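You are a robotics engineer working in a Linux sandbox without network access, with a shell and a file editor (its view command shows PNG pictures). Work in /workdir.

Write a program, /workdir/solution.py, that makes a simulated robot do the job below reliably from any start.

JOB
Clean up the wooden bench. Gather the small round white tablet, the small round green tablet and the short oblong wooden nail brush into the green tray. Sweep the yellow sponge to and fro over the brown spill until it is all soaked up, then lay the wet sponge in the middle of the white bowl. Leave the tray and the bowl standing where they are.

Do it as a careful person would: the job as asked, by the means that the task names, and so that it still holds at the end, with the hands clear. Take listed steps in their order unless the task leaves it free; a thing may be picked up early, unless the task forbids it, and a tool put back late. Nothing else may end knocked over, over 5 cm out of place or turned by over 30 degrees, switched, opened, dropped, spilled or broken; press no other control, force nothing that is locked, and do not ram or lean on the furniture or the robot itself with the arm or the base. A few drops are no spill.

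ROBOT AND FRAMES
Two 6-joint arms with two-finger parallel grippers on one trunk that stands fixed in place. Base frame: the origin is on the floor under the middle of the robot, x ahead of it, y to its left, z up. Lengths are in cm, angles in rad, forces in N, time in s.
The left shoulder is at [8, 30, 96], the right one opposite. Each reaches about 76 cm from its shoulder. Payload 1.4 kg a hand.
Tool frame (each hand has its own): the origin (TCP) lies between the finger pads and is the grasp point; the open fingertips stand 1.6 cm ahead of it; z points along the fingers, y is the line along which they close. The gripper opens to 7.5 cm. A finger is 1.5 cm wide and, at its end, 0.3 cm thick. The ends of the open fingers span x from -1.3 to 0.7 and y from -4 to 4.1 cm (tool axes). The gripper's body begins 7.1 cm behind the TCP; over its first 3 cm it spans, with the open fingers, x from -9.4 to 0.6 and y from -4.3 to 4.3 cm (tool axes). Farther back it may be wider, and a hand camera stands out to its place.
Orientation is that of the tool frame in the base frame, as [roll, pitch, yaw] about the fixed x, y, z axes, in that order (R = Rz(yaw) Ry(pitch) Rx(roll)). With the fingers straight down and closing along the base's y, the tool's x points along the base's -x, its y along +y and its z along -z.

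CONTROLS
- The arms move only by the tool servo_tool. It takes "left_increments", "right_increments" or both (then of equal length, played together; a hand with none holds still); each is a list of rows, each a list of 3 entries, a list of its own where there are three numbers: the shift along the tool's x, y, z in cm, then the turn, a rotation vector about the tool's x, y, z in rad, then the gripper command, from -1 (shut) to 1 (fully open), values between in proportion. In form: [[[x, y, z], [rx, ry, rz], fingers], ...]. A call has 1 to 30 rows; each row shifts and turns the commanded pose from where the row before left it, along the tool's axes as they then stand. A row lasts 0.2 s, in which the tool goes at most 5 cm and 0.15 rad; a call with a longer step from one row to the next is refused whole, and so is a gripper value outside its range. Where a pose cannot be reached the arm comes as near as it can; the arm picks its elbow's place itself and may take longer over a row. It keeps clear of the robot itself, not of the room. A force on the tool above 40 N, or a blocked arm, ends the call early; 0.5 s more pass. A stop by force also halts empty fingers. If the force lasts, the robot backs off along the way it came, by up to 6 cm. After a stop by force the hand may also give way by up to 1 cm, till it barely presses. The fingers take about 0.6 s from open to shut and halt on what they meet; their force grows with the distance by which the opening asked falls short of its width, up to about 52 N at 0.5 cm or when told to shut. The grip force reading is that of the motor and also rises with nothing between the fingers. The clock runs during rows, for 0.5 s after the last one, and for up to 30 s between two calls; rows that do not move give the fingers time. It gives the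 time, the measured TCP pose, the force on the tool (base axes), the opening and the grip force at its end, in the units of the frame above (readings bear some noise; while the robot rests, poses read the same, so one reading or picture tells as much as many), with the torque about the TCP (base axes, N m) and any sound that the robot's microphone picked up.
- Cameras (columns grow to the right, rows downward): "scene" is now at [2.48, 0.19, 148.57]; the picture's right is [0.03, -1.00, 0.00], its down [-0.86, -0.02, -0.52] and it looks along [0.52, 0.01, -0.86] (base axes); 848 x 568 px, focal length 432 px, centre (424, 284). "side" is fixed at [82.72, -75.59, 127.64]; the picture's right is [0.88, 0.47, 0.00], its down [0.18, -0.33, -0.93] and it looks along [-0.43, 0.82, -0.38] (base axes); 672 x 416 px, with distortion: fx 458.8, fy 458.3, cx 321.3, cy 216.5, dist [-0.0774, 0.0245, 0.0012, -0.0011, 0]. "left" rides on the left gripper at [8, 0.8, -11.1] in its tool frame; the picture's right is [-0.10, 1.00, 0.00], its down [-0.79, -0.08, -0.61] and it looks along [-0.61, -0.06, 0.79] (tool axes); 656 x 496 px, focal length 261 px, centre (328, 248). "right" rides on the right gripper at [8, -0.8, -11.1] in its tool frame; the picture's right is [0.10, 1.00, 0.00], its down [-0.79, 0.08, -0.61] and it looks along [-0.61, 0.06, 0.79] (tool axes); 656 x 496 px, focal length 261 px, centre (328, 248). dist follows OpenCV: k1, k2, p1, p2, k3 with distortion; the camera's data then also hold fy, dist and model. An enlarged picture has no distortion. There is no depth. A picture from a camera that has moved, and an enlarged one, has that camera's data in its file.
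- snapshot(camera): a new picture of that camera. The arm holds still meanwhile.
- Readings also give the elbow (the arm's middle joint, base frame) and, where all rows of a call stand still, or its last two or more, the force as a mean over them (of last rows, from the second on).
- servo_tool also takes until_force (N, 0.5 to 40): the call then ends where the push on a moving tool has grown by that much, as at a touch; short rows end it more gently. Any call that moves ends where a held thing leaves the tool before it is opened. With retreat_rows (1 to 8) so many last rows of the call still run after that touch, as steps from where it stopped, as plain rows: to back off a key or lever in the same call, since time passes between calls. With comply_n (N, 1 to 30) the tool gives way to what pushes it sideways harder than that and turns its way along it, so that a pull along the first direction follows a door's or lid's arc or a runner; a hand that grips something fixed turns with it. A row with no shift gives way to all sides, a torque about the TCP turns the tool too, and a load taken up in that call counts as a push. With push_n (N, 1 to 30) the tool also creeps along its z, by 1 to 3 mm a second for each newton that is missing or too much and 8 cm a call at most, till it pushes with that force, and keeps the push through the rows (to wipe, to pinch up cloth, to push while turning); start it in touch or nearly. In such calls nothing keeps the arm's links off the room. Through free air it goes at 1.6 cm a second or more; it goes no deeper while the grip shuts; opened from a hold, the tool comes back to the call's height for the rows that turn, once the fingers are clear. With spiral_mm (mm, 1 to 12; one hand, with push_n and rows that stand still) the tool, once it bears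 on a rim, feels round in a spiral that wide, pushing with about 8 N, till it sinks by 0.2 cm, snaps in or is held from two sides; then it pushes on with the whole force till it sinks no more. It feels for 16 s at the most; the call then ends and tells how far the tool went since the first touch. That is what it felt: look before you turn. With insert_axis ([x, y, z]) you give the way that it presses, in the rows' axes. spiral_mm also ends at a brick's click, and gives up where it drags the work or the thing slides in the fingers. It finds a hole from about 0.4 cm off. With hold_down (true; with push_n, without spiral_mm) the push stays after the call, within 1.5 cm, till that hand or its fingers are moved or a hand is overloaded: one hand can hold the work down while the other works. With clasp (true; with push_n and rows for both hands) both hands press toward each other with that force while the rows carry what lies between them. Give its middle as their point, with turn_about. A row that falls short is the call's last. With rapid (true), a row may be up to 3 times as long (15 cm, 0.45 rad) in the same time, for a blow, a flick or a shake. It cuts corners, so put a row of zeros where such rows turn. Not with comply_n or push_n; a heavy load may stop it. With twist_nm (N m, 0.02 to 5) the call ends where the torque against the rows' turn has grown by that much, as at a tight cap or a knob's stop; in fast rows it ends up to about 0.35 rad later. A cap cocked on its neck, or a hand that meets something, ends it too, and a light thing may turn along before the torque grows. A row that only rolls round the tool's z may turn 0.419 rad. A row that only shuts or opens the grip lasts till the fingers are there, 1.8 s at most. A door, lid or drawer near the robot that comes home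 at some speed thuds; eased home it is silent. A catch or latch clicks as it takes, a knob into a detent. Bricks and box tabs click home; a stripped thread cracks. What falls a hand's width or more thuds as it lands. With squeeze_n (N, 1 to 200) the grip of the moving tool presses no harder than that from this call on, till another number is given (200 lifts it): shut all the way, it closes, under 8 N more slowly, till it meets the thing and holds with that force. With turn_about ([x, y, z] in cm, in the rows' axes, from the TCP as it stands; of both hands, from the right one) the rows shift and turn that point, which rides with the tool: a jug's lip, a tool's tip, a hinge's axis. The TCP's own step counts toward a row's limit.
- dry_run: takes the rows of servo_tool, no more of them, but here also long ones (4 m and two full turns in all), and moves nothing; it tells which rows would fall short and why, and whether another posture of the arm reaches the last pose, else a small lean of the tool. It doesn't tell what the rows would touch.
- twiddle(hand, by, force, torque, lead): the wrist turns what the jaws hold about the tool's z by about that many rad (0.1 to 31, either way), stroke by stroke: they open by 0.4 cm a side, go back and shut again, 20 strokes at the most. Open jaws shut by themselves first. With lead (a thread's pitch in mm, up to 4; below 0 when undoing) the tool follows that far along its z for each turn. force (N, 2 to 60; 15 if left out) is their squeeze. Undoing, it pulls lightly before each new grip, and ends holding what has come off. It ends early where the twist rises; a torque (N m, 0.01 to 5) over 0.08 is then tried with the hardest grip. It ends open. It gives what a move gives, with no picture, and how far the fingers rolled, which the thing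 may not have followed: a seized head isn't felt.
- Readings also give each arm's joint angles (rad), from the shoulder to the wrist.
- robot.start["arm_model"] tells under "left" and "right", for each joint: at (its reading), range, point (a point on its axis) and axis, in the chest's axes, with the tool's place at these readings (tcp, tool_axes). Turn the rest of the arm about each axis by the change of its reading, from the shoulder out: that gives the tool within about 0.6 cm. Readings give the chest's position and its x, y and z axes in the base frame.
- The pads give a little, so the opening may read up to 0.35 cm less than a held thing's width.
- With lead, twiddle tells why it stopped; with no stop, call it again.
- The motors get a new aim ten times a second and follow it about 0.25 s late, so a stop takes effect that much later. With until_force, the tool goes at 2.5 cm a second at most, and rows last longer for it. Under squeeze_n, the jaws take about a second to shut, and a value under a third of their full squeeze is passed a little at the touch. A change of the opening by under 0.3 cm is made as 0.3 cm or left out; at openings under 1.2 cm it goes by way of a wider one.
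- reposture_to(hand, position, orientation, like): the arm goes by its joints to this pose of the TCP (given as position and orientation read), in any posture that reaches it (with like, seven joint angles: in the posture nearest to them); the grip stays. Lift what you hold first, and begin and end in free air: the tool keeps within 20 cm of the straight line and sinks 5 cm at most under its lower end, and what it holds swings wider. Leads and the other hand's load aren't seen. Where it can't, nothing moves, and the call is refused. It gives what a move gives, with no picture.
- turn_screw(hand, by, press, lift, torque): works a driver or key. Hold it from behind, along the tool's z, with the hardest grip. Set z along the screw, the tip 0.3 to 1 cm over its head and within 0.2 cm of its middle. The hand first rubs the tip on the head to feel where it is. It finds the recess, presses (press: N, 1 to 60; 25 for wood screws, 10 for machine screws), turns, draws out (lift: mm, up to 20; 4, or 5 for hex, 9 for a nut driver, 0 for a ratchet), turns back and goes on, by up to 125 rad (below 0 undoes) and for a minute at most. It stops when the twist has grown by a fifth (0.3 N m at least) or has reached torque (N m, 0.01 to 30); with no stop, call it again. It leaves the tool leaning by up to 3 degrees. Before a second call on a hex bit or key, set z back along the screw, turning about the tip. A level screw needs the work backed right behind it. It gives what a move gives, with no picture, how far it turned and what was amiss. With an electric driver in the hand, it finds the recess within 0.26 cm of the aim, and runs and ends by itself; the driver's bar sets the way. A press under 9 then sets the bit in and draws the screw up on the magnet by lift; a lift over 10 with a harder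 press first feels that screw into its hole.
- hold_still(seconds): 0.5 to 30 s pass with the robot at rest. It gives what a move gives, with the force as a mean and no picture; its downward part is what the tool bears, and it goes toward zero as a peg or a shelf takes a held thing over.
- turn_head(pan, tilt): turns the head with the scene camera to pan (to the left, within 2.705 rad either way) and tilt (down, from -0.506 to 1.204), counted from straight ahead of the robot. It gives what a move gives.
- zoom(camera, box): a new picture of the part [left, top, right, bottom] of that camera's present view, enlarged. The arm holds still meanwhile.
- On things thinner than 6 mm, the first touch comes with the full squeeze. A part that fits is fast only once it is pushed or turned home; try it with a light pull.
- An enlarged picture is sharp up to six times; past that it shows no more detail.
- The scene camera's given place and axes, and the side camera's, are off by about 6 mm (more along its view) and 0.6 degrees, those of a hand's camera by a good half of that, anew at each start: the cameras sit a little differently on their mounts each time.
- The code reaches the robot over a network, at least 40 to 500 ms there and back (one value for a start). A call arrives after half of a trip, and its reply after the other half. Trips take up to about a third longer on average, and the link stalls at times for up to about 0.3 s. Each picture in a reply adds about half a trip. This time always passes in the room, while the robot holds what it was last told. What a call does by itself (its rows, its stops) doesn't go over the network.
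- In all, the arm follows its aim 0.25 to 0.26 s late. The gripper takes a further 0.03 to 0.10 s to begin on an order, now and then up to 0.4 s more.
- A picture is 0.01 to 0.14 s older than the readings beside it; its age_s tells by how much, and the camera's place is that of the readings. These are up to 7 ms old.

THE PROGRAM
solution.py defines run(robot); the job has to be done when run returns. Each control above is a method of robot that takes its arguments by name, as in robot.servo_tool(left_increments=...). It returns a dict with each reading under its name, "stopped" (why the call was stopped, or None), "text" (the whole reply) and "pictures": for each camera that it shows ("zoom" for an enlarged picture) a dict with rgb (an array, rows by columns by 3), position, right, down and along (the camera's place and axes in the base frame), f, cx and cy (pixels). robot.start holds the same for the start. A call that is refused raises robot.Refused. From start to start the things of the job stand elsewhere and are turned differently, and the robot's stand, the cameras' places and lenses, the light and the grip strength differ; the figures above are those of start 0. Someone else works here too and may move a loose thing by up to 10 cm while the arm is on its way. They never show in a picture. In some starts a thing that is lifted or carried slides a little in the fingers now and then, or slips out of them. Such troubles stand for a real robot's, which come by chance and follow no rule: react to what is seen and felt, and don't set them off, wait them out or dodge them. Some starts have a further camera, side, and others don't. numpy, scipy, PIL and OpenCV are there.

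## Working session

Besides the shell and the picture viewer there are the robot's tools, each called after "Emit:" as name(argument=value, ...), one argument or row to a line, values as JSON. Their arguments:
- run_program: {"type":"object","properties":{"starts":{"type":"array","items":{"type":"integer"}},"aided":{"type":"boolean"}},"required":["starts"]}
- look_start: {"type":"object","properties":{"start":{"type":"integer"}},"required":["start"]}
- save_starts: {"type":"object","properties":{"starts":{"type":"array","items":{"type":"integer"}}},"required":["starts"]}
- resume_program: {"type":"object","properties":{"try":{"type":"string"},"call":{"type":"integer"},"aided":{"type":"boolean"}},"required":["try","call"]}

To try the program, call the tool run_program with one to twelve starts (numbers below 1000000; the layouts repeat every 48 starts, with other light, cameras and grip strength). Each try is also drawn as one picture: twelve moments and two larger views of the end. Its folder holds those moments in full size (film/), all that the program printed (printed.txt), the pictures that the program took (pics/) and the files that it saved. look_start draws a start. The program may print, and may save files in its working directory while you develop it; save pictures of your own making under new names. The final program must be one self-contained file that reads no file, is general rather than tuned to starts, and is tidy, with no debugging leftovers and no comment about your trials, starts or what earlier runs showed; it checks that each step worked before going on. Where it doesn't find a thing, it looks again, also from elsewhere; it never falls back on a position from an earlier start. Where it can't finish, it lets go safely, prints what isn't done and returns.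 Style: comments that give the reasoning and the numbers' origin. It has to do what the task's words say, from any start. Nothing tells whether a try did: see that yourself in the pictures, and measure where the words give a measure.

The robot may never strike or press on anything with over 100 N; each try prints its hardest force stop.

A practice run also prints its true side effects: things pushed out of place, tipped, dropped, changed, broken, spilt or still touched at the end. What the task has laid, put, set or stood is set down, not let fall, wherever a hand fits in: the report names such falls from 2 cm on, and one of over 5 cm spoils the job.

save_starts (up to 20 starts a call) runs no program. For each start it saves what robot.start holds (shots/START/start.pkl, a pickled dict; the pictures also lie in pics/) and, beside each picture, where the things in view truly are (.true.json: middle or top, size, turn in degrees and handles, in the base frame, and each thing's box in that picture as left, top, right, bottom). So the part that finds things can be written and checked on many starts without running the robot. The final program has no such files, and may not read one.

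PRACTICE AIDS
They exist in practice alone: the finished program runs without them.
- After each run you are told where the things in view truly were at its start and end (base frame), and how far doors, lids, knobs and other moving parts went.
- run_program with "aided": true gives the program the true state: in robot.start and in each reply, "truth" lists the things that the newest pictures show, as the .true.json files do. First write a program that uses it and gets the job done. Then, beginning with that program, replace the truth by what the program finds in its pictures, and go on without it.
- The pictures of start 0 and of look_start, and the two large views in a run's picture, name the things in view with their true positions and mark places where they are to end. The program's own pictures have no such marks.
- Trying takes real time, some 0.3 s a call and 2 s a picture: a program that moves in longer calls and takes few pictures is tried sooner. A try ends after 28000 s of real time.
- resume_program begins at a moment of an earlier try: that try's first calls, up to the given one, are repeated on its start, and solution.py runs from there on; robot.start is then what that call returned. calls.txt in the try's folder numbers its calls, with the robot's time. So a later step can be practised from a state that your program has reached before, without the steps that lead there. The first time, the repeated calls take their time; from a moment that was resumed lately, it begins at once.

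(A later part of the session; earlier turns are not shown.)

View /workdir/runs/014_start99/film.png

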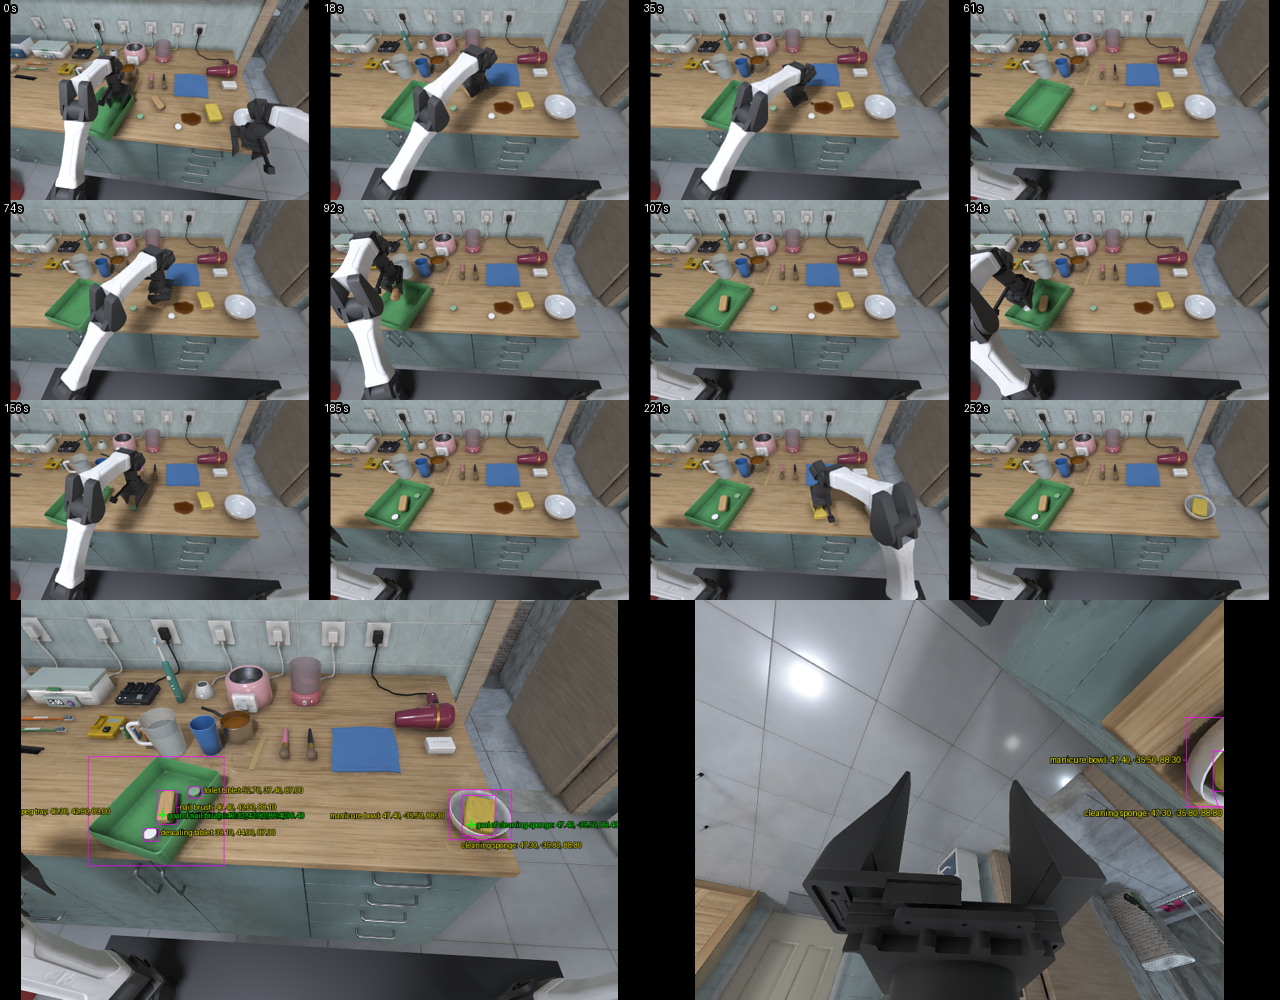

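```bash
cd /workdir && for s in 98 99 101 105 111 114; do echo "== $s"; grep -E "^   nail|find nail|^roll|=====|PRINT" runs/014_start$s/log.txt | cut -c1-110 | uniq | head -34; done
```

```text
== 98
PRINT turns 1 into tray 1
   nail [51.52 -1.92 86.  ] yaw 113 m 0.68
  find nail brush hand -> nail [56.22 -6.7  87.49] yaw 113 m 0.81
PRINT trouble the nail brush is not where it was
   nail [55.24 -6.38 86.  ] yaw 117 m 0.74
  find nail brush hand -> nail [56.67 -6.74 87.33] yaw 113 m 0.73
  find nail brush hand -> nail [56.57 -6.48 87.16] yaw 110 m 0.63
roll nail [56.57 -6.48 87.16] yaw 110 m 0.63 BRISTLES [ 0.94  0.34 -0.  ]
   nail [49.45 -1.73 86.  ] yaw 9 m 0.81 BRISTLES [ 0.16 -0.99 -0.  ]
  find nail brush hand -> nail [49.83 -2.53 87.28] yaw 5 m 0.62 BRISTLES [ 0.08 -1.   -0.  ]
  find nail brush hand -> nail [49.64 -2.53 87.29] yaw 5 m 0.58 BRISTLES [ 0.09 -1.   -0.  ]
=========== JOB
   nail [51.88 44.77 86.4 ] yaw 16 m 0.86 BRISTLES [ 0.27 -0.96 -0.  ]
  find nail brush hand -> None
   nail [51.91 44.79 86.4 ] yaw 16 m 0.86 BRISTLES [ 0.27 -0.96 -0.  ]
  find nail brush hand -> None
   nail [51.91 44.77 86.4 ] yaw 15 m 0.84 BRISTLES [ 0.27 -0.96 -0.  ]
  find nail brush hand -> nail [52.3  45.08 86.81] yaw 14 m 0.77 BRISTLES [ 0.24 -0.97 -0.  ]
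  find nail brush hand -> nail [52.21 44.92 86.75] yaw 14 m 0.76 BRISTLES [ 0.24 -0.97 -0.  ]
   nail [51.72 23.11 86.  ] yaw 153 m 0.73
  find nail brush hand -> nail [52.5  23.36 86.67] yaw 154 m 0.76
  find nail brush hand -> nail [52.6  23.55 86.49] yaw 154 m 0.77
   nail [49.82 44.91 86.4 ] yaw 168 m 0.88
== 99
PRINT turns 1 into tray 1
   nail [55.74  8.09 86.  ] yaw 37 m 0.78
  find nail brush hand -> nail [55.09  8.58 86.28] yaw 38 m 0.54
  find nail brush hand -> nail [54.99  8.59 86.24] yaw 38 m 0.60
roll nail [54.99  8.59 86.24] yaw 38 m 0.60 BRISTLES [ 0.62 -0.79 -0.  ]
   nail [48.74  5.42 86.  ] yaw 83 m 0.82
  find nail brush hand -> nail [47.96  5.59 86.21] yaw 84 m 0.69
  find nail brush hand -> nail [47.88  5.6  86.25] yaw 83 m 0.68
=========== JOB
   nail [47.24 41.24 86.4 ] yaw 15 m 0.87
   nail [47.24 41.39 86.4 ] yaw 15 m 0.85
   nail [47.24 41.39 86.4 ] yaw 14 m 0.85
== 101
PRINT turns 1 into tray 1
   nail [48.88  3.83 86.  ] yaw 170 m 0.76
  find nail brush hand -> nail [48.78  3.76 86.46] yaw 170 m 0.85
  find nail brush hand -> nail [48.72  3.72 86.31] yaw 170 m 0.84
roll nail [48.72  3.72 86.31] yaw 170 m 0.84 BRISTLES [-0.17 -0.98  0.  ]
   nail [52.18  5.   86.  ] yaw 116 m 0.90
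  find nail brush hand -> nail [53.19  5.05 86.5 ] yaw 113 m 0.71 BRISTLES [ 0.92  0.39 -0.  ]
  find nail brush hand -> nail [53.13  5.31 86.86] yaw 113 m 0.69 BRISTLES [ 0.92  0.39 -0.  ]
=========== JOB
   nail [52.24 32.86 86.4 ] yaw -0 m 0.73 BRISTLES [0. 1. 0.]
  find nail brush hand -> None
   nail [52.29 33.1  86.4 ] yaw 4 m 0.73 BRISTLES [-0.07  1.    0.  ]
  find nail brush hand -> None
   nail [52.29 33.07 86.4 ] yaw 3 m 0.75 BRISTLES [-0.06  1.    0.  ]
  find nail brush hand -> nail [51.63 33.08 86.66] yaw -0 m 0.79 BRISTLES [0. 1. 0.]
  find nail brush hand -> nail [51.5  32.97 86.84] yaw -1 m 0.77 BRISTLES [0.01 1.   0.  ]
   nail [44.95 54.43 86.  ] yaw 50 m 0.74
  find nail brush hand -> nail [50.83 58.8  86.81] yaw 47 m 0.76
PRINT Starting over, as the nail brush is not where it was.
   nail [53.06 59.86 86.  ] yaw 48 m 0.67
  find nail brush hand -> nail [52.83 60.45 86.73] yaw 48 m 0.75
  find nail brush hand -> nail [52.74 60.58 86.5 ] yaw 48 m 0.77
   nail [51.15 33.79 86.4 ] yaw 5 m 0.88
   nail [51.15 33.79 86.4 ] yaw 5 m 0.89
== 105
PRINT turns 1 into tray 0
   nail [49.77  5.02 86.  ] yaw 150 m 0.81
  find nail brush hand -> nail [49.52  3.8  86.35] yaw 154 m 0.78
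  find nail brush hand -> nail [49.38  3.8  86.35] yaw 154 m 0.85
roll nail [49.38  3.8  86.35] yaw 154 m 0.85 BRISTLES [-0.44 -0.9   0.  ]
   nail [ 45.12 -19.6   86.  ] yaw 90 m 0.82
=========== JOB
   nail [ 45.13 -19.6   86.  ] yaw 90 m 0.82
  find nail brush hand -> nail [ 46.49 -20.4   86.21] yaw 95 m 0.61
   nail [ 45.12 -19.6   86.  ] yaw 90 m 0.82
  find nail brush hand -> None
   nail [ 45.12 -19.59  86.  ] yaw 90 m 0.82
  find nail brush hand -> None
PRINT Starting over, as the nail brush is not where it was.
   nail [ 45.13 -19.6   86.  ] yaw 90 m 0.82
  find nail brush hand -> None
PRINT Starting over, as the nail brush is not where it was.
   nail [ 45.12 -19.59  86.  ] yaw 90 m 0.82
  find nail brush hand -> None
PRINT Starting over, as the nail brush is not where it was.
   nail [ 45.12 -19.6   86.  ] yaw 90 m 0.82
  find nail brush hand -> None
PRINT Starting over, as the nail brush is not where it was.
   nail [ 45.11 -19.58  86.  ] yaw 90 m 0.82
  find nail brush hand -> None
PRINT Starting over, as the nail brush is not where it was.
   nail [ 45.12 -19.58  86.  ] yaw 90 m 0.82
  find nail brush hand -> None
PRINT Starting over, as the nail brush is not where it was.
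   nail [ 45.12 -19.59  86.  ] yaw 90 m 0.82
  find nail brush hand -> None
PRINT Starting over, as the nail brush is not where it was.
   nail [ 45.12 -19.59  86.  ] yaw 90 m 0.82
  find nail brush hand -> None
== 111
PRINT turns 1 into tray 1
   nail [44.38  4.61 86.  ] yaw 136 m 0.76
  find nail brush hand -> nail [44.15  4.18 86.26] yaw 134 m 0.78
  find nail brush hand -> nail [44.13  3.91 86.05] yaw 134 m 0.77
roll nail [44.13  3.91 86.05] yaw 134 m 0.77 BRISTLES [-0.72 -0.69  0.  ]
PRINT trouble the left arm stopped short (stopped in row 5 (left hand): the held thing left the tool; the comm
   nail [44.23  4.59 86.  ] yaw 133 m 0.77
  find nail brush hand -> nail [44.09  4.14 86.28] yaw 131 m 0.79
  find nail brush hand -> nail [44.03  3.89 86.02] yaw 131 m 0.76
roll nail [44.03  3.89 86.02] yaw 131 m 0.76 BRISTLES [-0.75 -0.66  0.  ]
   nail [52.52  5.4  86.  ] yaw 129 m 0.88
  find nail brush hand -> nail [53.27  5.44 86.81] yaw 129 m 0.56 BRISTLES [ 0.78  0.63 -0.  ]
  find nail brush hand -> None
PRINT trouble the nail brush is not where it was
   nail [52.52  5.39 86.  ] yaw 130 m 0.88
  find nail brush hand -> nail [53.34  5.4  86.69] yaw 129 m 0.55 BRISTLES [ 0.78  0.63 -0.  ]
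  find nail brush hand -> None
PRINT trouble the nail brush is not where it was
   nail [52.51  5.38 86.  ] yaw 129 m 0.89
  find nail brush hand -> nail [53.24  5.44 86.77] yaw 129 m 0.55 BRISTLES [ 0.78  0.63 -0.  ]
  find nail brush hand -> None
PRINT trouble the nail brush is not where it was
   nail [52.51  5.38 86.  ] yaw 129 m 0.88
  find nail brush hand -> nail [53.29  5.47 86.76] yaw 129 m 0.57 BRISTLES [ 0.77  0.64 -0.  ]
  find nail brush hand -> nail [53.48  5.56 86.58] yaw 129 m 0.50 BRISTLES [ 0.78  0.62 -0.  ]
=========== JOB
   nail [52.73 39.89 86.4 ] yaw 18 m 0.68 BRISTLES [-0.32  0.95  0.  ]
  find nail brush hand -> None
   nail [52.74 40.06 86.4 ] yaw 18 m 0.70 BRISTLES [-0.31  0.95  0.  ]
  find nail brush hand -> None
   nail [52.72 40.06 86.4 ] yaw 18 m 0.71 BRISTLES [-0.3   0.95  0.  ]
  find nail brush hand -> None
   nail [52.77 40.39 86.4 ] yaw 17 m 0.73 BRISTLES [-0.3   0.96  0.  ]
  find nail brush hand -> nail [51.5  39.67 86.67] yaw 14 m 0.80 BRISTLES [-0.25  0.97  0.  ]
== 114
PRINT turns 1 into tray 0
   nail [44.   10.15 86.  ] yaw 76 m 0.81
  find nail brush hand -> nail [42.94  9.78 85.77] yaw 75 m 0.63
  find nail brush hand -> nail [42.93  9.76 85.81] yaw 74 m 0.63
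roll nail [42.93  9.76 85.81] yaw 74 m 0.63 BRISTLES [-0.96  0.27  0.  ]
   nail [45.47  8.95 86.  ] yaw 129 m 0.79 BRISTLES [ 0.78  0.63 -0.  ]
=========== JOB
   nail [45.48  8.94 86.  ] yaw 129 m 0.80 BRISTLES [ 0.78  0.63 -0.  ]
  find nail brush hand -> None
   nail [45.47  8.95 86.  ] yaw 129 m 0.80 BRISTLES [ 0.78  0.63 -0.  ]
  find nail brush hand -> None
   nail [45.47  8.94 86.  ] yaw 129 m 0.78 BRISTLES [ 0.78  0.62 -0.  ]
  find nail brush hand -> nail [44.33  8.77 86.74] yaw 129 m 0.67 BRISTLES [ 0.78  0.62 -0.  ]
  find nail brush hand -> nail [44.28  8.64 86.71] yaw 129 m 0.66 BRISTLES [ 0.78  0.63 -0.  ]
   nail [53.3  14.53 86.  ] yaw 82 m 0.81
  find nail brush hand -> nail [52.38 13.86 85.98] yaw 81 m 0.63
  find nail brush hand -> nail [52.38 13.81 85.91] yaw 80 m 0.69
   nail [50.89 39.86 86.4 ] yaw 89 m 0.91
   nail [50.89 39.85 86.4 ] yaw 89 m 0.91
```

```bash
cd /workdir && for s in 99 101 105 111; do echo $s; ls runs/014_start$s/pics | grep png | grep -v ^000 | sed 's/.png//' | head -34| tr '\n' ' '; echo; done
```

```text
99
008_scene 011_left 018_left 047_scene 050_left 057_left 072_scene 086_scene 089_left 092_left 101_left 106_scene 118_scene 120_left 124_left 129_left 134_scene 146_scene 147_zoom 149_right 151_right 173_zoom 174_right 187_scene 188_zoom 
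101
008_scene 011_left 018_left 047_scene 050_left 052_left 062_scene 073_scene 076_left 079_left 085_left 092_left 097_scene 110_scene 112_left 115_left 120_left 125_scene 136_scene 138_left 140_left 165_scene 167_left 170_scene 172_left 178_left 192_scene 205_scene 206_zoom 208_right 211_right 232_zoom 233_right 246_scene 
105
007_scene 010_left 012_left 036_scene 038_scene 041_left 048_left 054_left 059_scene 072_scene 075_left 078_left 084_left 090_scene 102_scene 105_left 109_scene 111_left 115_scene 117_left 121_scene 123_right 127_scene 129_left 133_scene 135_right 138_scene 140_right 144_scene 146_right 150_scene 151_zoom 153_right 159_right 
111
007_scene 010_left 013_left 029_scene 032_left 036_left 060_scene 063_left 066_left 073_scene 076_left 079_left 084_scene 086_left 090_left 095_scene 097_left 101_left 110_scene 120_scene 122_left 126_left 131_left 136_scene 148_scene 150_right 157_right 161_right 166_scene 177_scene 179_left 182_left 188_left 192_scene 
```

```bash
cd /workdir && ls && ls runs | tail -20 && cat dev/build.sh && wc -l src/*.py && cat src/a_head.py
```

```text
__pycache__
dev
pics
runs
shots
solution.py
src
start0
010_start57
010_start58
010_start61
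010_start65
011_start58
012_start106
012_start59
012_start60
012_start62
012_start63
012_start64
012_start66
012_start67
013_start0
014_start101
014_start105
014_start111
014_start114
014_start98
014_start99
#!/bin/bash
cd /workdir
cat src/a_head.py src/b_vision.py src/c_arm.py src/d_plan.py src/e_job.py > solution.py
if [ "$1" != final ]; then cat dev/trace.py >> solution.py; fi
python -m py_compile solution.py && wc -l solution.py
  127 src/a_head.py
  292 src/b_vision.py
  272 src/c_arm.py
  145 src/d_plan.py
  396 src/e_job.py
 1232 total
"""Clean up the bench: tablets and nail brush into the tray, wipe the spill, sponge into the bowl.

The head camera finds the things to about a centimetre. The arms' readings are
off by millimetres and several degrees, so each grasp is aimed with the hand's
own camera, close up and relative to the fingertips. Heights are settled by
touch. Lengths are in cm, in the base frame unless said otherwise.
"""
from contextlib import suppress
from dataclasses import dataclass, replace

import cv2
import numpy as np
from scipy import ndimage
from scipy.spatial.transform import Rotation

BENCH_Z = 86.0                  # height of the bench top
FULL_OPENING = 7.5
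PINCH = np.array([0.0, 0.0, 1.0])   # tool frame: between the pads, 0.6 short of the fingertips
UP = np.array([0.0, 0.0, 1.0])

WHITE, GREEN, BRUSH = "white tablet", "green tablet", "nail brush"
SPONGE, SPILL, TRAY, BOWL = "sponge", "spill", "tray", "bowl"
LITTER = (WHITE, GREEN, BRUSH)
THINGS = (TRAY, BOWL, *LITTER, SPONGE)
OVERTURNED = "overturned brush"     # only a second look of the brush: on its side or back after a fall


class Trouble(Exception):
    """A step did not work out; the caller clears the hand, looks again and retries."""


def turn_z(degrees):
    """Rotation matrices about the vertical."""
    return Rotation.from_rotvec(np.multiply.outer(np.radians(degrees), UP)).as_matrix()


def grid(*axes):
    """All combinations of the given values, one per row."""
    return np.stack(np.meshgrid(*axes, indexing="ij"), -1).reshape(-1, len(axes))


def apart(a, b):
    """Distance between places, seen from above."""
    return np.linalg.norm((a - b)[..., :2], axis=-1)


def ramp(x, zero, one):
    """0 at `zero`, 1 at `one`, linear between and clipped beyond."""
    return np.clip((x - zero) / (one - zero), 0.0, 1.0)


# ---------------------------------------------------------------- the things

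RING = turn_z(np.arange(5, 360, 10))[:, :2, 0]      # directions all round, anticlockwise


@dataclass(frozen=True)
class Shape:
    """A body whose plan is a rounded rectangle."""
    size: tuple         # length, width, height
    corner: float       # corner radius in plan
    layers: tuple       # (height, inset) up the part that has the thing's colour

    @property
    def round(self):
        return self.size[0] == self.size[1]

    @property
    def hull(self):
        core = np.sign(RING) * (np.array(self.size[:2]) / 2 - self.corner)
        return np.vstack([np.c_[core + RING * (self.corner - inset), np.full(len(RING), height)]
                          for height, inset in self.layers])


# The things' measures. White blooms by half a millimetre in the pictures, the brush's wooden
# back starts above its bristles, and of the bowl only the rim is white from outside.
SHAPES = {
    TRAY: Shape((26.0, 20.0, 6.0), 1.5, ((0.0, 0.8), (0.7, 0.2), (6.0, 0.1))),
    BOWL: Shape((14.0, 14.0, 4.6), 7.0, ((4.0, 0.1), (4.6, 0.0))),
    WHITE: Shape((3.0, 3.0, 1.2), 1.5, ((0.0, 0.05), (0.1, -0.05), (1.1, -0.05), (1.2, 0.05))),
    GREEN: Shape((3.0, 3.0, 1.2), 1.5, ((0.0, 0.1), (0.1, 0.0), (1.1, 0.0), (1.2, 0.1))),
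    BRUSH: Shape((9.5, 3.6, 3.4), 1.1, ((1.5, 0.3), (1.9, 0.0), (2.9, 0.0), (3.4, 0.4))),
    OVERTURNED: Shape((9.3, 3.3, 3.4), 1.1, ((0.0, 0.3), (0.4, 0.0), (2.6, 0.0), (3.4, 0.4))),
    SPONGE: Shape((9.5, 6.0, 3.4), 0.6, ((0.0, 0.4), (0.4, 0.0), (3.0, 0.0), (3.4, 0.4))),
}
# How high a thing lies in each container; the sponge's corners rest on the bowl's slope.
FLOOR = {TRAY: 0.4, BOWL: 1.1}


@dataclass(frozen=True)
class Thing:
    kind: str
    foot: np.ndarray    # middle of its underside
    yaw: float = 0.0    # of its long side, degrees
    match: float = 1.0  # how well its outline agreed with the picture, 0 to 1
    bristles: tuple = ()    # of an overturned brush: the level direction toward which they show

    @property
    def shape(self):
        return SHAPES[self.kind]

    def hull(self):
        return self.foot + self.shape.hull @ turn_z(self.yaw).T

    def local(self, points):
        return (points - self.foot) @ turn_z(self.yaw)

    def beyond(self, points):
        """How far points lie outside the thing's plan (negative inside)."""
        size, corner = self.shape.size, self.shape.corner
        q = np.abs(self.local(points)[..., :2]) - (np.array(size[:2]) / 2 - corner)
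        return np.linalg.norm(np.maximum(q, 0), axis=-1) + np.minimum(q.max(-1), 0) - corner

    def distance(self, points):
        """From points to the thing; of the tray only the walls count."""
        aside = self.beyond(points)
        if self.kind == TRAY:
            aside = np.abs(aside + FLOOR[TRAY] / 2) - FLOOR[TRAY] / 2      # walls as thick as the floor
        above = points[..., 2] - self.foot[2] - self.shape.size[2]
        return (np.hypot(np.maximum(aside, 0), np.maximum(above, 0))
                + np.minimum(np.maximum(aside, above), 0))

    def covers(self, other):
        """Whether the other thing's middle lies within this one's rim."""
        return bool(self.beyond(other.foot) < -0.5)
```

```bash
cd /workdir && cat src/b_vision.py
```

```text
# -------------------------------------------------------------------- seeing

# Tints are (log R/G, log G/B) less the bench's own in the same picture, which
# takes out both shading and the camera's colour cast. Each entry gives the tint and
# the distance to the nearest other tint that is likely to lie next to it.
TINTS = {
    WHITE: ((-0.18, -0.27), 0.32),
    BOWL: ((-0.19, -0.30), 0.34),
    GREEN: ((-0.42, -0.03), 0.36),
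    TRAY: ((-0.70, 0.17), 0.55),
    SPONGE: ((-0.04, 0.50), 0.50),
}
WOOD = np.array([0.21, 0.30])               # the bench's usual tint
WORK_AREA = np.array([[26.0, -66.0], [80.0, 66.0]])     # what the hands can reach, and a little more
# The edge strength all round that a sighting needs. Chance outlines score up to 0.6 for a
# small white disc and under 0.4 for the larger shapes; the brush and the bowl contrast least.
NEEDED = {WHITE: 0.7, GREEN: 0.65, BRUSH: 0.5, OVERTURNED: 0.5, SPONGE: 0.5, TRAY: 0.45, BOWL: 0.42}


def sample(image, pixels):
    """Values at a two-dimensional array of pixels; NaN beyond the picture."""
    pixels = np.clip(pixels, -9, 1e4).astype(np.float32)
    return cv2.remap(image.astype(np.float32), pixels, None, cv2.INTER_LINEAR, borderValue=np.nan)


class View:
    """A picture together with its camera."""

    def __init__(self, picture, on_hand=False):
        self.place = np.array(picture["position"], float)
        self.axes = np.array([picture[name] for name in ("right", "down", "along")], float)
        self.f, self.centre = picture["f"], np.array([picture["cx"], picture["cy"]]) - 0.5
        self.on_hand = on_hand
        rgb = np.log(cv2.GaussianBlur(np.float32(picture["rgb"]), (0, 0), 0.8) + 4)
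        colour = np.dstack([rgb[..., 0] - rgb[..., 1], rgb[..., 1] - rgb[..., 2], rgb.mean(-1)])
        # The bench is the commonest wood-like colour; close in on it from the usual tint.
        pixels = colour[::4, ::4].reshape(-1, 3)
        bench = np.r_[WOOD, np.median(pixels[:, 2])]
        for spread in (0.15, 0.1, 0.06, 0.04):
            alike = (np.abs(pixels[:, :2] - bench[:2]).max(1) < spread) & (pixels[:, 2] > 4)
            if alike.sum() > 200:
                bench = np.median(pixels[alike], 0)
        self.red, self.yellow, self.light = np.moveaxis(colour - bench, -1, 0)
        self.hidden = np.zeros(self.red.shape, np.uint8)

    def project(self, points):
        seen = (points - self.place) @ self.axes.T
        return self.centre + self.f * seen[..., :2] / np.maximum(seen[..., 2:], 0.01)

    def silhouette(self, hull):
        return cv2.convexHull(np.int32(np.clip(self.project(hull), -5000, 5000)))

    def hide(self, hull):
        """Mark what lies behind a convex body as unseen."""
        corners = self.silhouette(hull)
        cv2.fillConvexPoly(self.hidden, corners, 1)
        cv2.polylines(self.hidden, [corners], True, 1, 5)

    def hide_front(self, container):
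        """Mark what lies behind a container's near wall as unseen."""
        rim = container.hull()[-len(RING):]
        for a, b in zip(rim, np.roll(rim, 1, 0)):
            if np.cross(b - a, self.place - a)[2] > 0:
                self.hide(np.vstack([a, b, [a, b] - container.shape.size[2] * UP]))

    def tinted(self, tint, rival):
        return ramp(np.hypot(self.red - tint[0], self.yellow - tint[1]), 0.75 * rival, 0.25 * rival)

    def tray_pixels(self):
        """The tray's silhouette with all that lies in it: the hull of the largest green patch."""
        patches, _ = cv2.findContours(np.uint8(self.tinted(*TINTS[TRAY]) > 0.7), cv2.RETR_EXTERNAL,
                                      cv2.CHAIN_APPROX_SIMPLE)
        mask = np.zeros_like(self.hidden)
        if patches:
            cv2.fillConvexPoly(mask, cv2.convexHull(max(patches, key=cv2.contourArea)), 1)
        return cv2.erode(mask, np.ones((5, 5), np.uint8))

    def filled(self, likeness):
        """With gaps closed that are as wide as those between the brush's tufts, 0.6 cm."""
        return ndimage.grey_closing(likeness, int(0.6 * self.f / (self.place[2] - BENCH_Z + 5)) | 1)

    def bristly(self):
        """How much each pixel looks like the brush's tufts: grey, but not green and not black."""
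        grey = ramp(self.yellow, -0.03, -0.1) * ramp(self.red, -0.33, -0.25) * ramp(self.light, -1.3, -0.9)
        return self.filled(grey * (1 - self.hidden))

    def likeness(self, kind):
        """How much each pixel looks like that kind of thing, 0 to 1; NaN where hidden."""
        if kind == BRUSH:
            # Wood on wood: a shade warmer than the bench, which shadow also warms a little.
            warmth = self.red + 0.5 * self.yellow + 0.04 * self.light
            like = ramp(warmth, 0.02, 0.075) * ramp(warmth, 0.26, 0.18) * ramp(self.red, -0.02, 0.015)
            like = np.where(self.tray_pixels(), self.tinted((0.02, 0.12), 0.45), like)
        elif kind == OVERTURNED:
            like = self.filled(np.fmax(self.likeness(BRUSH), self.bristly()))
        elif kind == SPILL:
            # Even a drop is redder by 0.2; the damp mark that wiping leaves, by only 0.05.
            like = ramp(self.red, 0.08, 0.18) * ramp(self.yellow, 0.05, 0.15) * ramp(self.light, 0, -0.3)
        else:
            like = self.tinted(*TINTS[kind])
        if kind == WHITE:       # the black fingers and the grey floor have the same tint, but are darker
            like = like * ramp(self.light, -1.0, -0.6)
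        if kind == BOWL:        # likewise; and what lies in the bowl belongs to its silhouette
            like = np.maximum(like * ramp(self.light, -0.6, 0.3), 0.7 * self.tinted(*TINTS[SPONGE]))
        return np.where(self.hidden, np.nan, like)

    def from_above(self, image, area, height, pitch):
        """Resample onto a level grid over an area: the grid's points, and the values there."""
        xs, ys = (np.arange(low, high, pitch) for low, high in area.T)
        points = grid(xs, ys, [height]).reshape(len(xs), len(ys), 3)
        return points, sample(image, self.project(points))

    def outline(self, hull, count=72):
        """Points of a convex body, evenly spaced on its silhouette, and the outward pixel normals."""
        pixels = self.project(hull)
        order = cv2.convexHull(np.float32(pixels), returnPoints=False)[:, 0]
        order = np.r_[order, order[0]]
        along = np.r_[0, np.cumsum(np.linalg.norm(np.diff(pixels[order], axis=0), axis=1))]
        at = np.linspace(0, along[-1], count, endpoint=False)
        points = np.stack([np.interp(at, along, values) for values in hull[order].T], -1)
        tangents = self.project(np.roll(points, -1, 0)) - self.project(np.roll(points, 1, 0))
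        return points, tangents[:, ::-1] * [1, -1] / (np.linalg.norm(tangents, axis=1)[:, None] + 1e-9)

    def align(self, hulls, likeness, slack, bands):
        """Shift and turn rigid bodies until their outlines lie on the edges in a likeness map.

        Each round looks across the outline, within a narrower band (cm), for the
        step from like to unlike, and solves for the pose by weighted least
        squares. Returns shift and turn (six numbers) and the edge strength found.
        """
        middle, pose = np.vstack(hulls).mean(0), np.zeros(6)
        for band in bands:
            turn = Rotation.from_rotvec(pose[3:]).as_matrix()
            moved = [middle + pose[:3] + (hull - middle) @ turn.T for hull in hulls]
            points, normals = map(np.vstack, zip(*map(self.outline, moved)))
            pixels, depth = self.project(points), (points - self.place) @ self.axes[2]
            if depth.min() < 2:
                return pose, 0.0
            reach = max(band * self.f / depth.mean(), 1.5)
            blur = max(reach / 3, 1.5)
            across = np.arange(-reach - 2 * blur, reach + 2 * blur, blur / 4)
            profile = sample(likeness, pixels[:, None] + across[:, None] * normals[:, None])
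            # A Gaussian's slope, four samples wide, answers a full step with 1 / (4 sqrt(2 pi)).
            step = -10 * ndimage.gaussian_filter1d(profile, 4, axis=1, order=1, mode="nearest", truncate=2.5)
            step, across = step[:, np.abs(across) <= reach], across[np.abs(across) <= reach]
            seen = ~np.isnan(step[:, len(across) // 2])
            step = np.nan_to_num(step).clip(0, 1)
            peaks = (step * (1 - 0.3 * (across / reach) ** 2)) ** 8 + 1e-12
            best = across[peaks.argmax(1)]
            peaks *= np.abs(across - best[:, None]) < blur
            miss, strength = peaks @ across / peaks.sum(1), step.max(1) * seen
            # Pixels of outward travel for each cm of shift and each radian of turn.
            aside = ((pixels - self.centre) * normals).sum(1)
            gain = np.c_[self.f * normals, -aside] @ self.axes / depth[:, None]
            gain = np.c_[gain, np.cross(points - middle - pose[:3], gain)]
            change = np.zeros(6)
            for _ in range(4):
                # Neighbours share their errors, so a point counts as good to only two blurs.
                weight = (strength / (2 * blur)) ** 2 / (1 + ((miss - gain @ change) / blur) ** 2)
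                change = np.linalg.solve((gain.T * weight) @ gain + np.diag(slack**-2.0),
                                         (gain.T * weight) @ miss - pose / slack**2)
            pose = pose + change
        return pose, strength.sum() / max(seen.sum(), 0.5 * len(seen))

    def fit(self, guess, likeness=None):
        """The thing as this picture shows it, starting from a guess within a centimetre or two.

        To a hand's camera the bench is tilted and raised as the arm's readings are
        off, and that is the frame to aim in. To the head's, it is where it should be.
        """
        likeness = self.likeness(guess.kind) if likeness is None else likeness
        tilt = 0.06 if self.on_hand else 0.01
        pose, match = self.align([guess.hull()], likeness, np.array([5, 5, 1, tilt, tilt, 0.5]),
                                 (1.2, 1.0, 0.7, 0.5, 0.3, 0.2, 0.15))
        foot = guess.foot + pose[:3]
        if not self.on_hand:
            sight = foot + guess.shape.size[2] / 2 * UP - self.place
            foot = foot - sight * pose[2] / sight[2]
        return replace(guess, foot=foot, yaw=guess.yaw + np.degrees(pose[5]), match=match)

    def find(self, kind, near=None):
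        """A thing anywhere or near an earlier sighting, or None; of the brush also how it lies."""
        thing = next(iter(self.search(kind, near)), None)
        for block in self.search(OVERTURNED, near) if kind == BRUSH else ():
            if (thing is None or apart(thing.foot, block.foot) < 3) and (side := self.bristle_side(block)):
                return replace(block, kind=BRUSH, bristles=side)
        return thing

    def bristle_side(self, block):
        """Toward which side of this outline bristles show on top; () if it is no overturned brush.

        On its side the brush has them along one edge, on its back along both.
        Either way a third or more of it is wood, which sets it apart from other grey things.
        """
        turn = turn_z(block.yaw)
        edges = np.array([grid(np.linspace(-3, 3, 13), [side * 0.85, side * 1.15], [3.1]) for side in (-1, 1)])
        right, left = np.nan_to_num(sample(self.bristly(), self.project(block.foot + edges @ turn.T))).mean(1)
        inside = cv2.fillConvexPoly(np.zeros_like(self.hidden), self.silhouette(block.hull()), 1)
        wood = np.nansum(self.likeness(BRUSH) * inside) / max(inside.sum(), 1)
        return tuple(turn[:, 1] * (1 if left > right else -1)) if max(left, right) > 0.55 and wood > 0.22 else ()

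    def search(self, kind, near, within=14.0):
        """The good matches for a kind of thing, best first.

        Candidates are the places where, seen from above, the thing's plan is
        filled with its colour and a border around the plan is not.
        """
        shape, likeness, pitch = SHAPES[kind], self.likeness(kind), 0.3
        border, floor = 0.3 * shape.size[1], BENCH_Z if near is None else near.foot[2]
        half = np.hypot(*shape.size[:2]) / 2 + border
        area = WORK_AREA if near is None else near.foot[:2] + np.outer([-1, 1], [within + half] * 2)
        height = np.mean([shape.layers[0][0], shape.size[2], shape.size[2]])
        points, plan = self.from_above(likeness, area, floor + height, pitch)
        span = np.arange(-int(half / pitch), int(half / pitch) + 1) * pitch
        layers = np.dstack([np.nan_to_num(plan), ~np.isnan(plan)])

        def mean(region):
            total, seen = np.moveaxis(cv2.filter2D(layers, -1, region / region.sum()), -1, 0)
            return total / np.maximum(seen, 0.4)

        yaws, scores = [0] if shape.round else np.arange(0, 180, 15), []
        for yaw in yaws:
            beyond = Thing(kind, np.zeros(3), yaw).beyond(grid(span, span, [0])).reshape(len(span), -1)
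            scores.append(mean(beyond < 0) - mean((beyond > 0.2) & (beyond < 0.2 + border)))
        score, turned = np.max(scores, 0), np.argmax(scores, 0)
        if near is not None:
            score[apart(points, near.foot) > within] = 0
        peaks = np.argwhere((score > 0.15) & (score == ndimage.maximum_filter(score, 9)))
        guesses = [Thing(kind, points[i, j] - height * UP, yaws[turned[i, j]])
                   for i, j in sorted(peaks, key=lambda peak: -score[tuple(peak)])[:5]]
        guesses += [Thing(kind, near.foot, near.yaw)] if near else []
        fits = [self.fit(guess, likeness) for guess in guesses]
        return sorted((fit for fit in fits if fit.match > NEEDED[kind]), key=lambda fit: -fit.match)

    def puddle(self):
        """The points of the largest patch of liquid, or None; no other brown thing covers 8 cm2."""
        points, wet = self.from_above(self.likeness(SPILL), WORK_AREA, BENCH_Z, 0.2)
        labels, count = ndimage.label(ndimage.binary_opening(wet > 0.5, np.ones((2, 2))))
        largest = max((points[labels == label + 1] for label in range(count)), key=len, default=[])
        return largest if len(largest) * 0.2**2 > 8 else None

    def drops(self, area):
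        """The points of all liquid in an area, down to faint drops 2 mm across."""
        points, wet = self.from_above(self.likeness(SPILL), area, BENCH_Z, 0.1)
        return points[ndimage.binary_opening(wet > 0.15, np.ones((2, 2)))]

    def bare_spots(self, room):
        """Places, 2 cm apart, with that much bare and dry bench top all round."""
        points, bare = self.from_above(self.tinted((0, 0), 0.25), WORK_AREA, BENCH_Z, 0.5)
        clear = 0.5 * ndimage.distance_transform_edt(np.pad(bare > 0.5, 1))[1:-1, 1:-1]
        return points[::4, ::4][clear[::4, ::4] > room]


class HandCamera:
    """A hand's camera, with the error of its mount read off the fingertips in its own pictures."""

    # A finger's corners in the tool frame, y counted outward from its pad: the end, then the rest.
    END = np.array([(0.65, 0, 1.55), (0.65, 0.25, 1.55), (-0.7, 0, 1.5), (0.65, 0.7, -1.4), (-1.6, 0, 0)])
    FINGER = np.vstack([END, [(0.65, 2.3, -5.4), (0.65, 2.3, -7), (-5, 0, -4.5), (-5, 2, -8)]])
    BODY = grid([0.65, -9], [-4.3, 4.3], [-6.5, -11]) - PINCH

    def __init__(self, picture, point, axes, opening):
        view = View(picture)
        self.offset, self.turn = (view.place - point) @ axes, view.axes @ axes
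        self.error, self.match = np.zeros(3), 0.35      # the clearest fit so far; a poorer one is chance
        self.view(picture, opening, True)

    def view(self, picture, opening, empty):
        """The view with the hand masked out; an empty hand also refines the calibration."""
        view = View(picture, on_hand=True)
        axes = view.axes.T @ self.turn
        point = view.place - axes @ self.offset

        def both(corners):
            return [point + ((corners + [0, opening / 2, 0]) * [1, side, 1] - PINCH) @ axes.T
                    for side in (-1, 1)]

        if empty:
            around = cv2.GaussianBlur(ndimage.maximum_filter(view.light, 17), (0, 0), 5)
            darkness, slack = -2 * np.exp(view.light - around), np.array([1.0] * 3 + [1e-3] * 3)
            # The tips are thin, so the fit is begun from several places within the mount's error.
            for start in grid([-0.4, 0, 0.4], [-0.6, 0, 0.6]) @ view.axes[:2]:
                pose, match = view.align([end + start for end in both(self.END)], darkness, slack,
                                         (0.5, 0.5, 0.4, 0.3, 0.2, 0.15))
                if match > self.match:
                    self.match, self.error = match, (start + pose[:3]) @ axes
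        view.place = view.place - axes @ self.error
        for hull in both(self.FINGER) + [point + self.BODY @ axes.T]:
            view.hide(hull)
        return view
```

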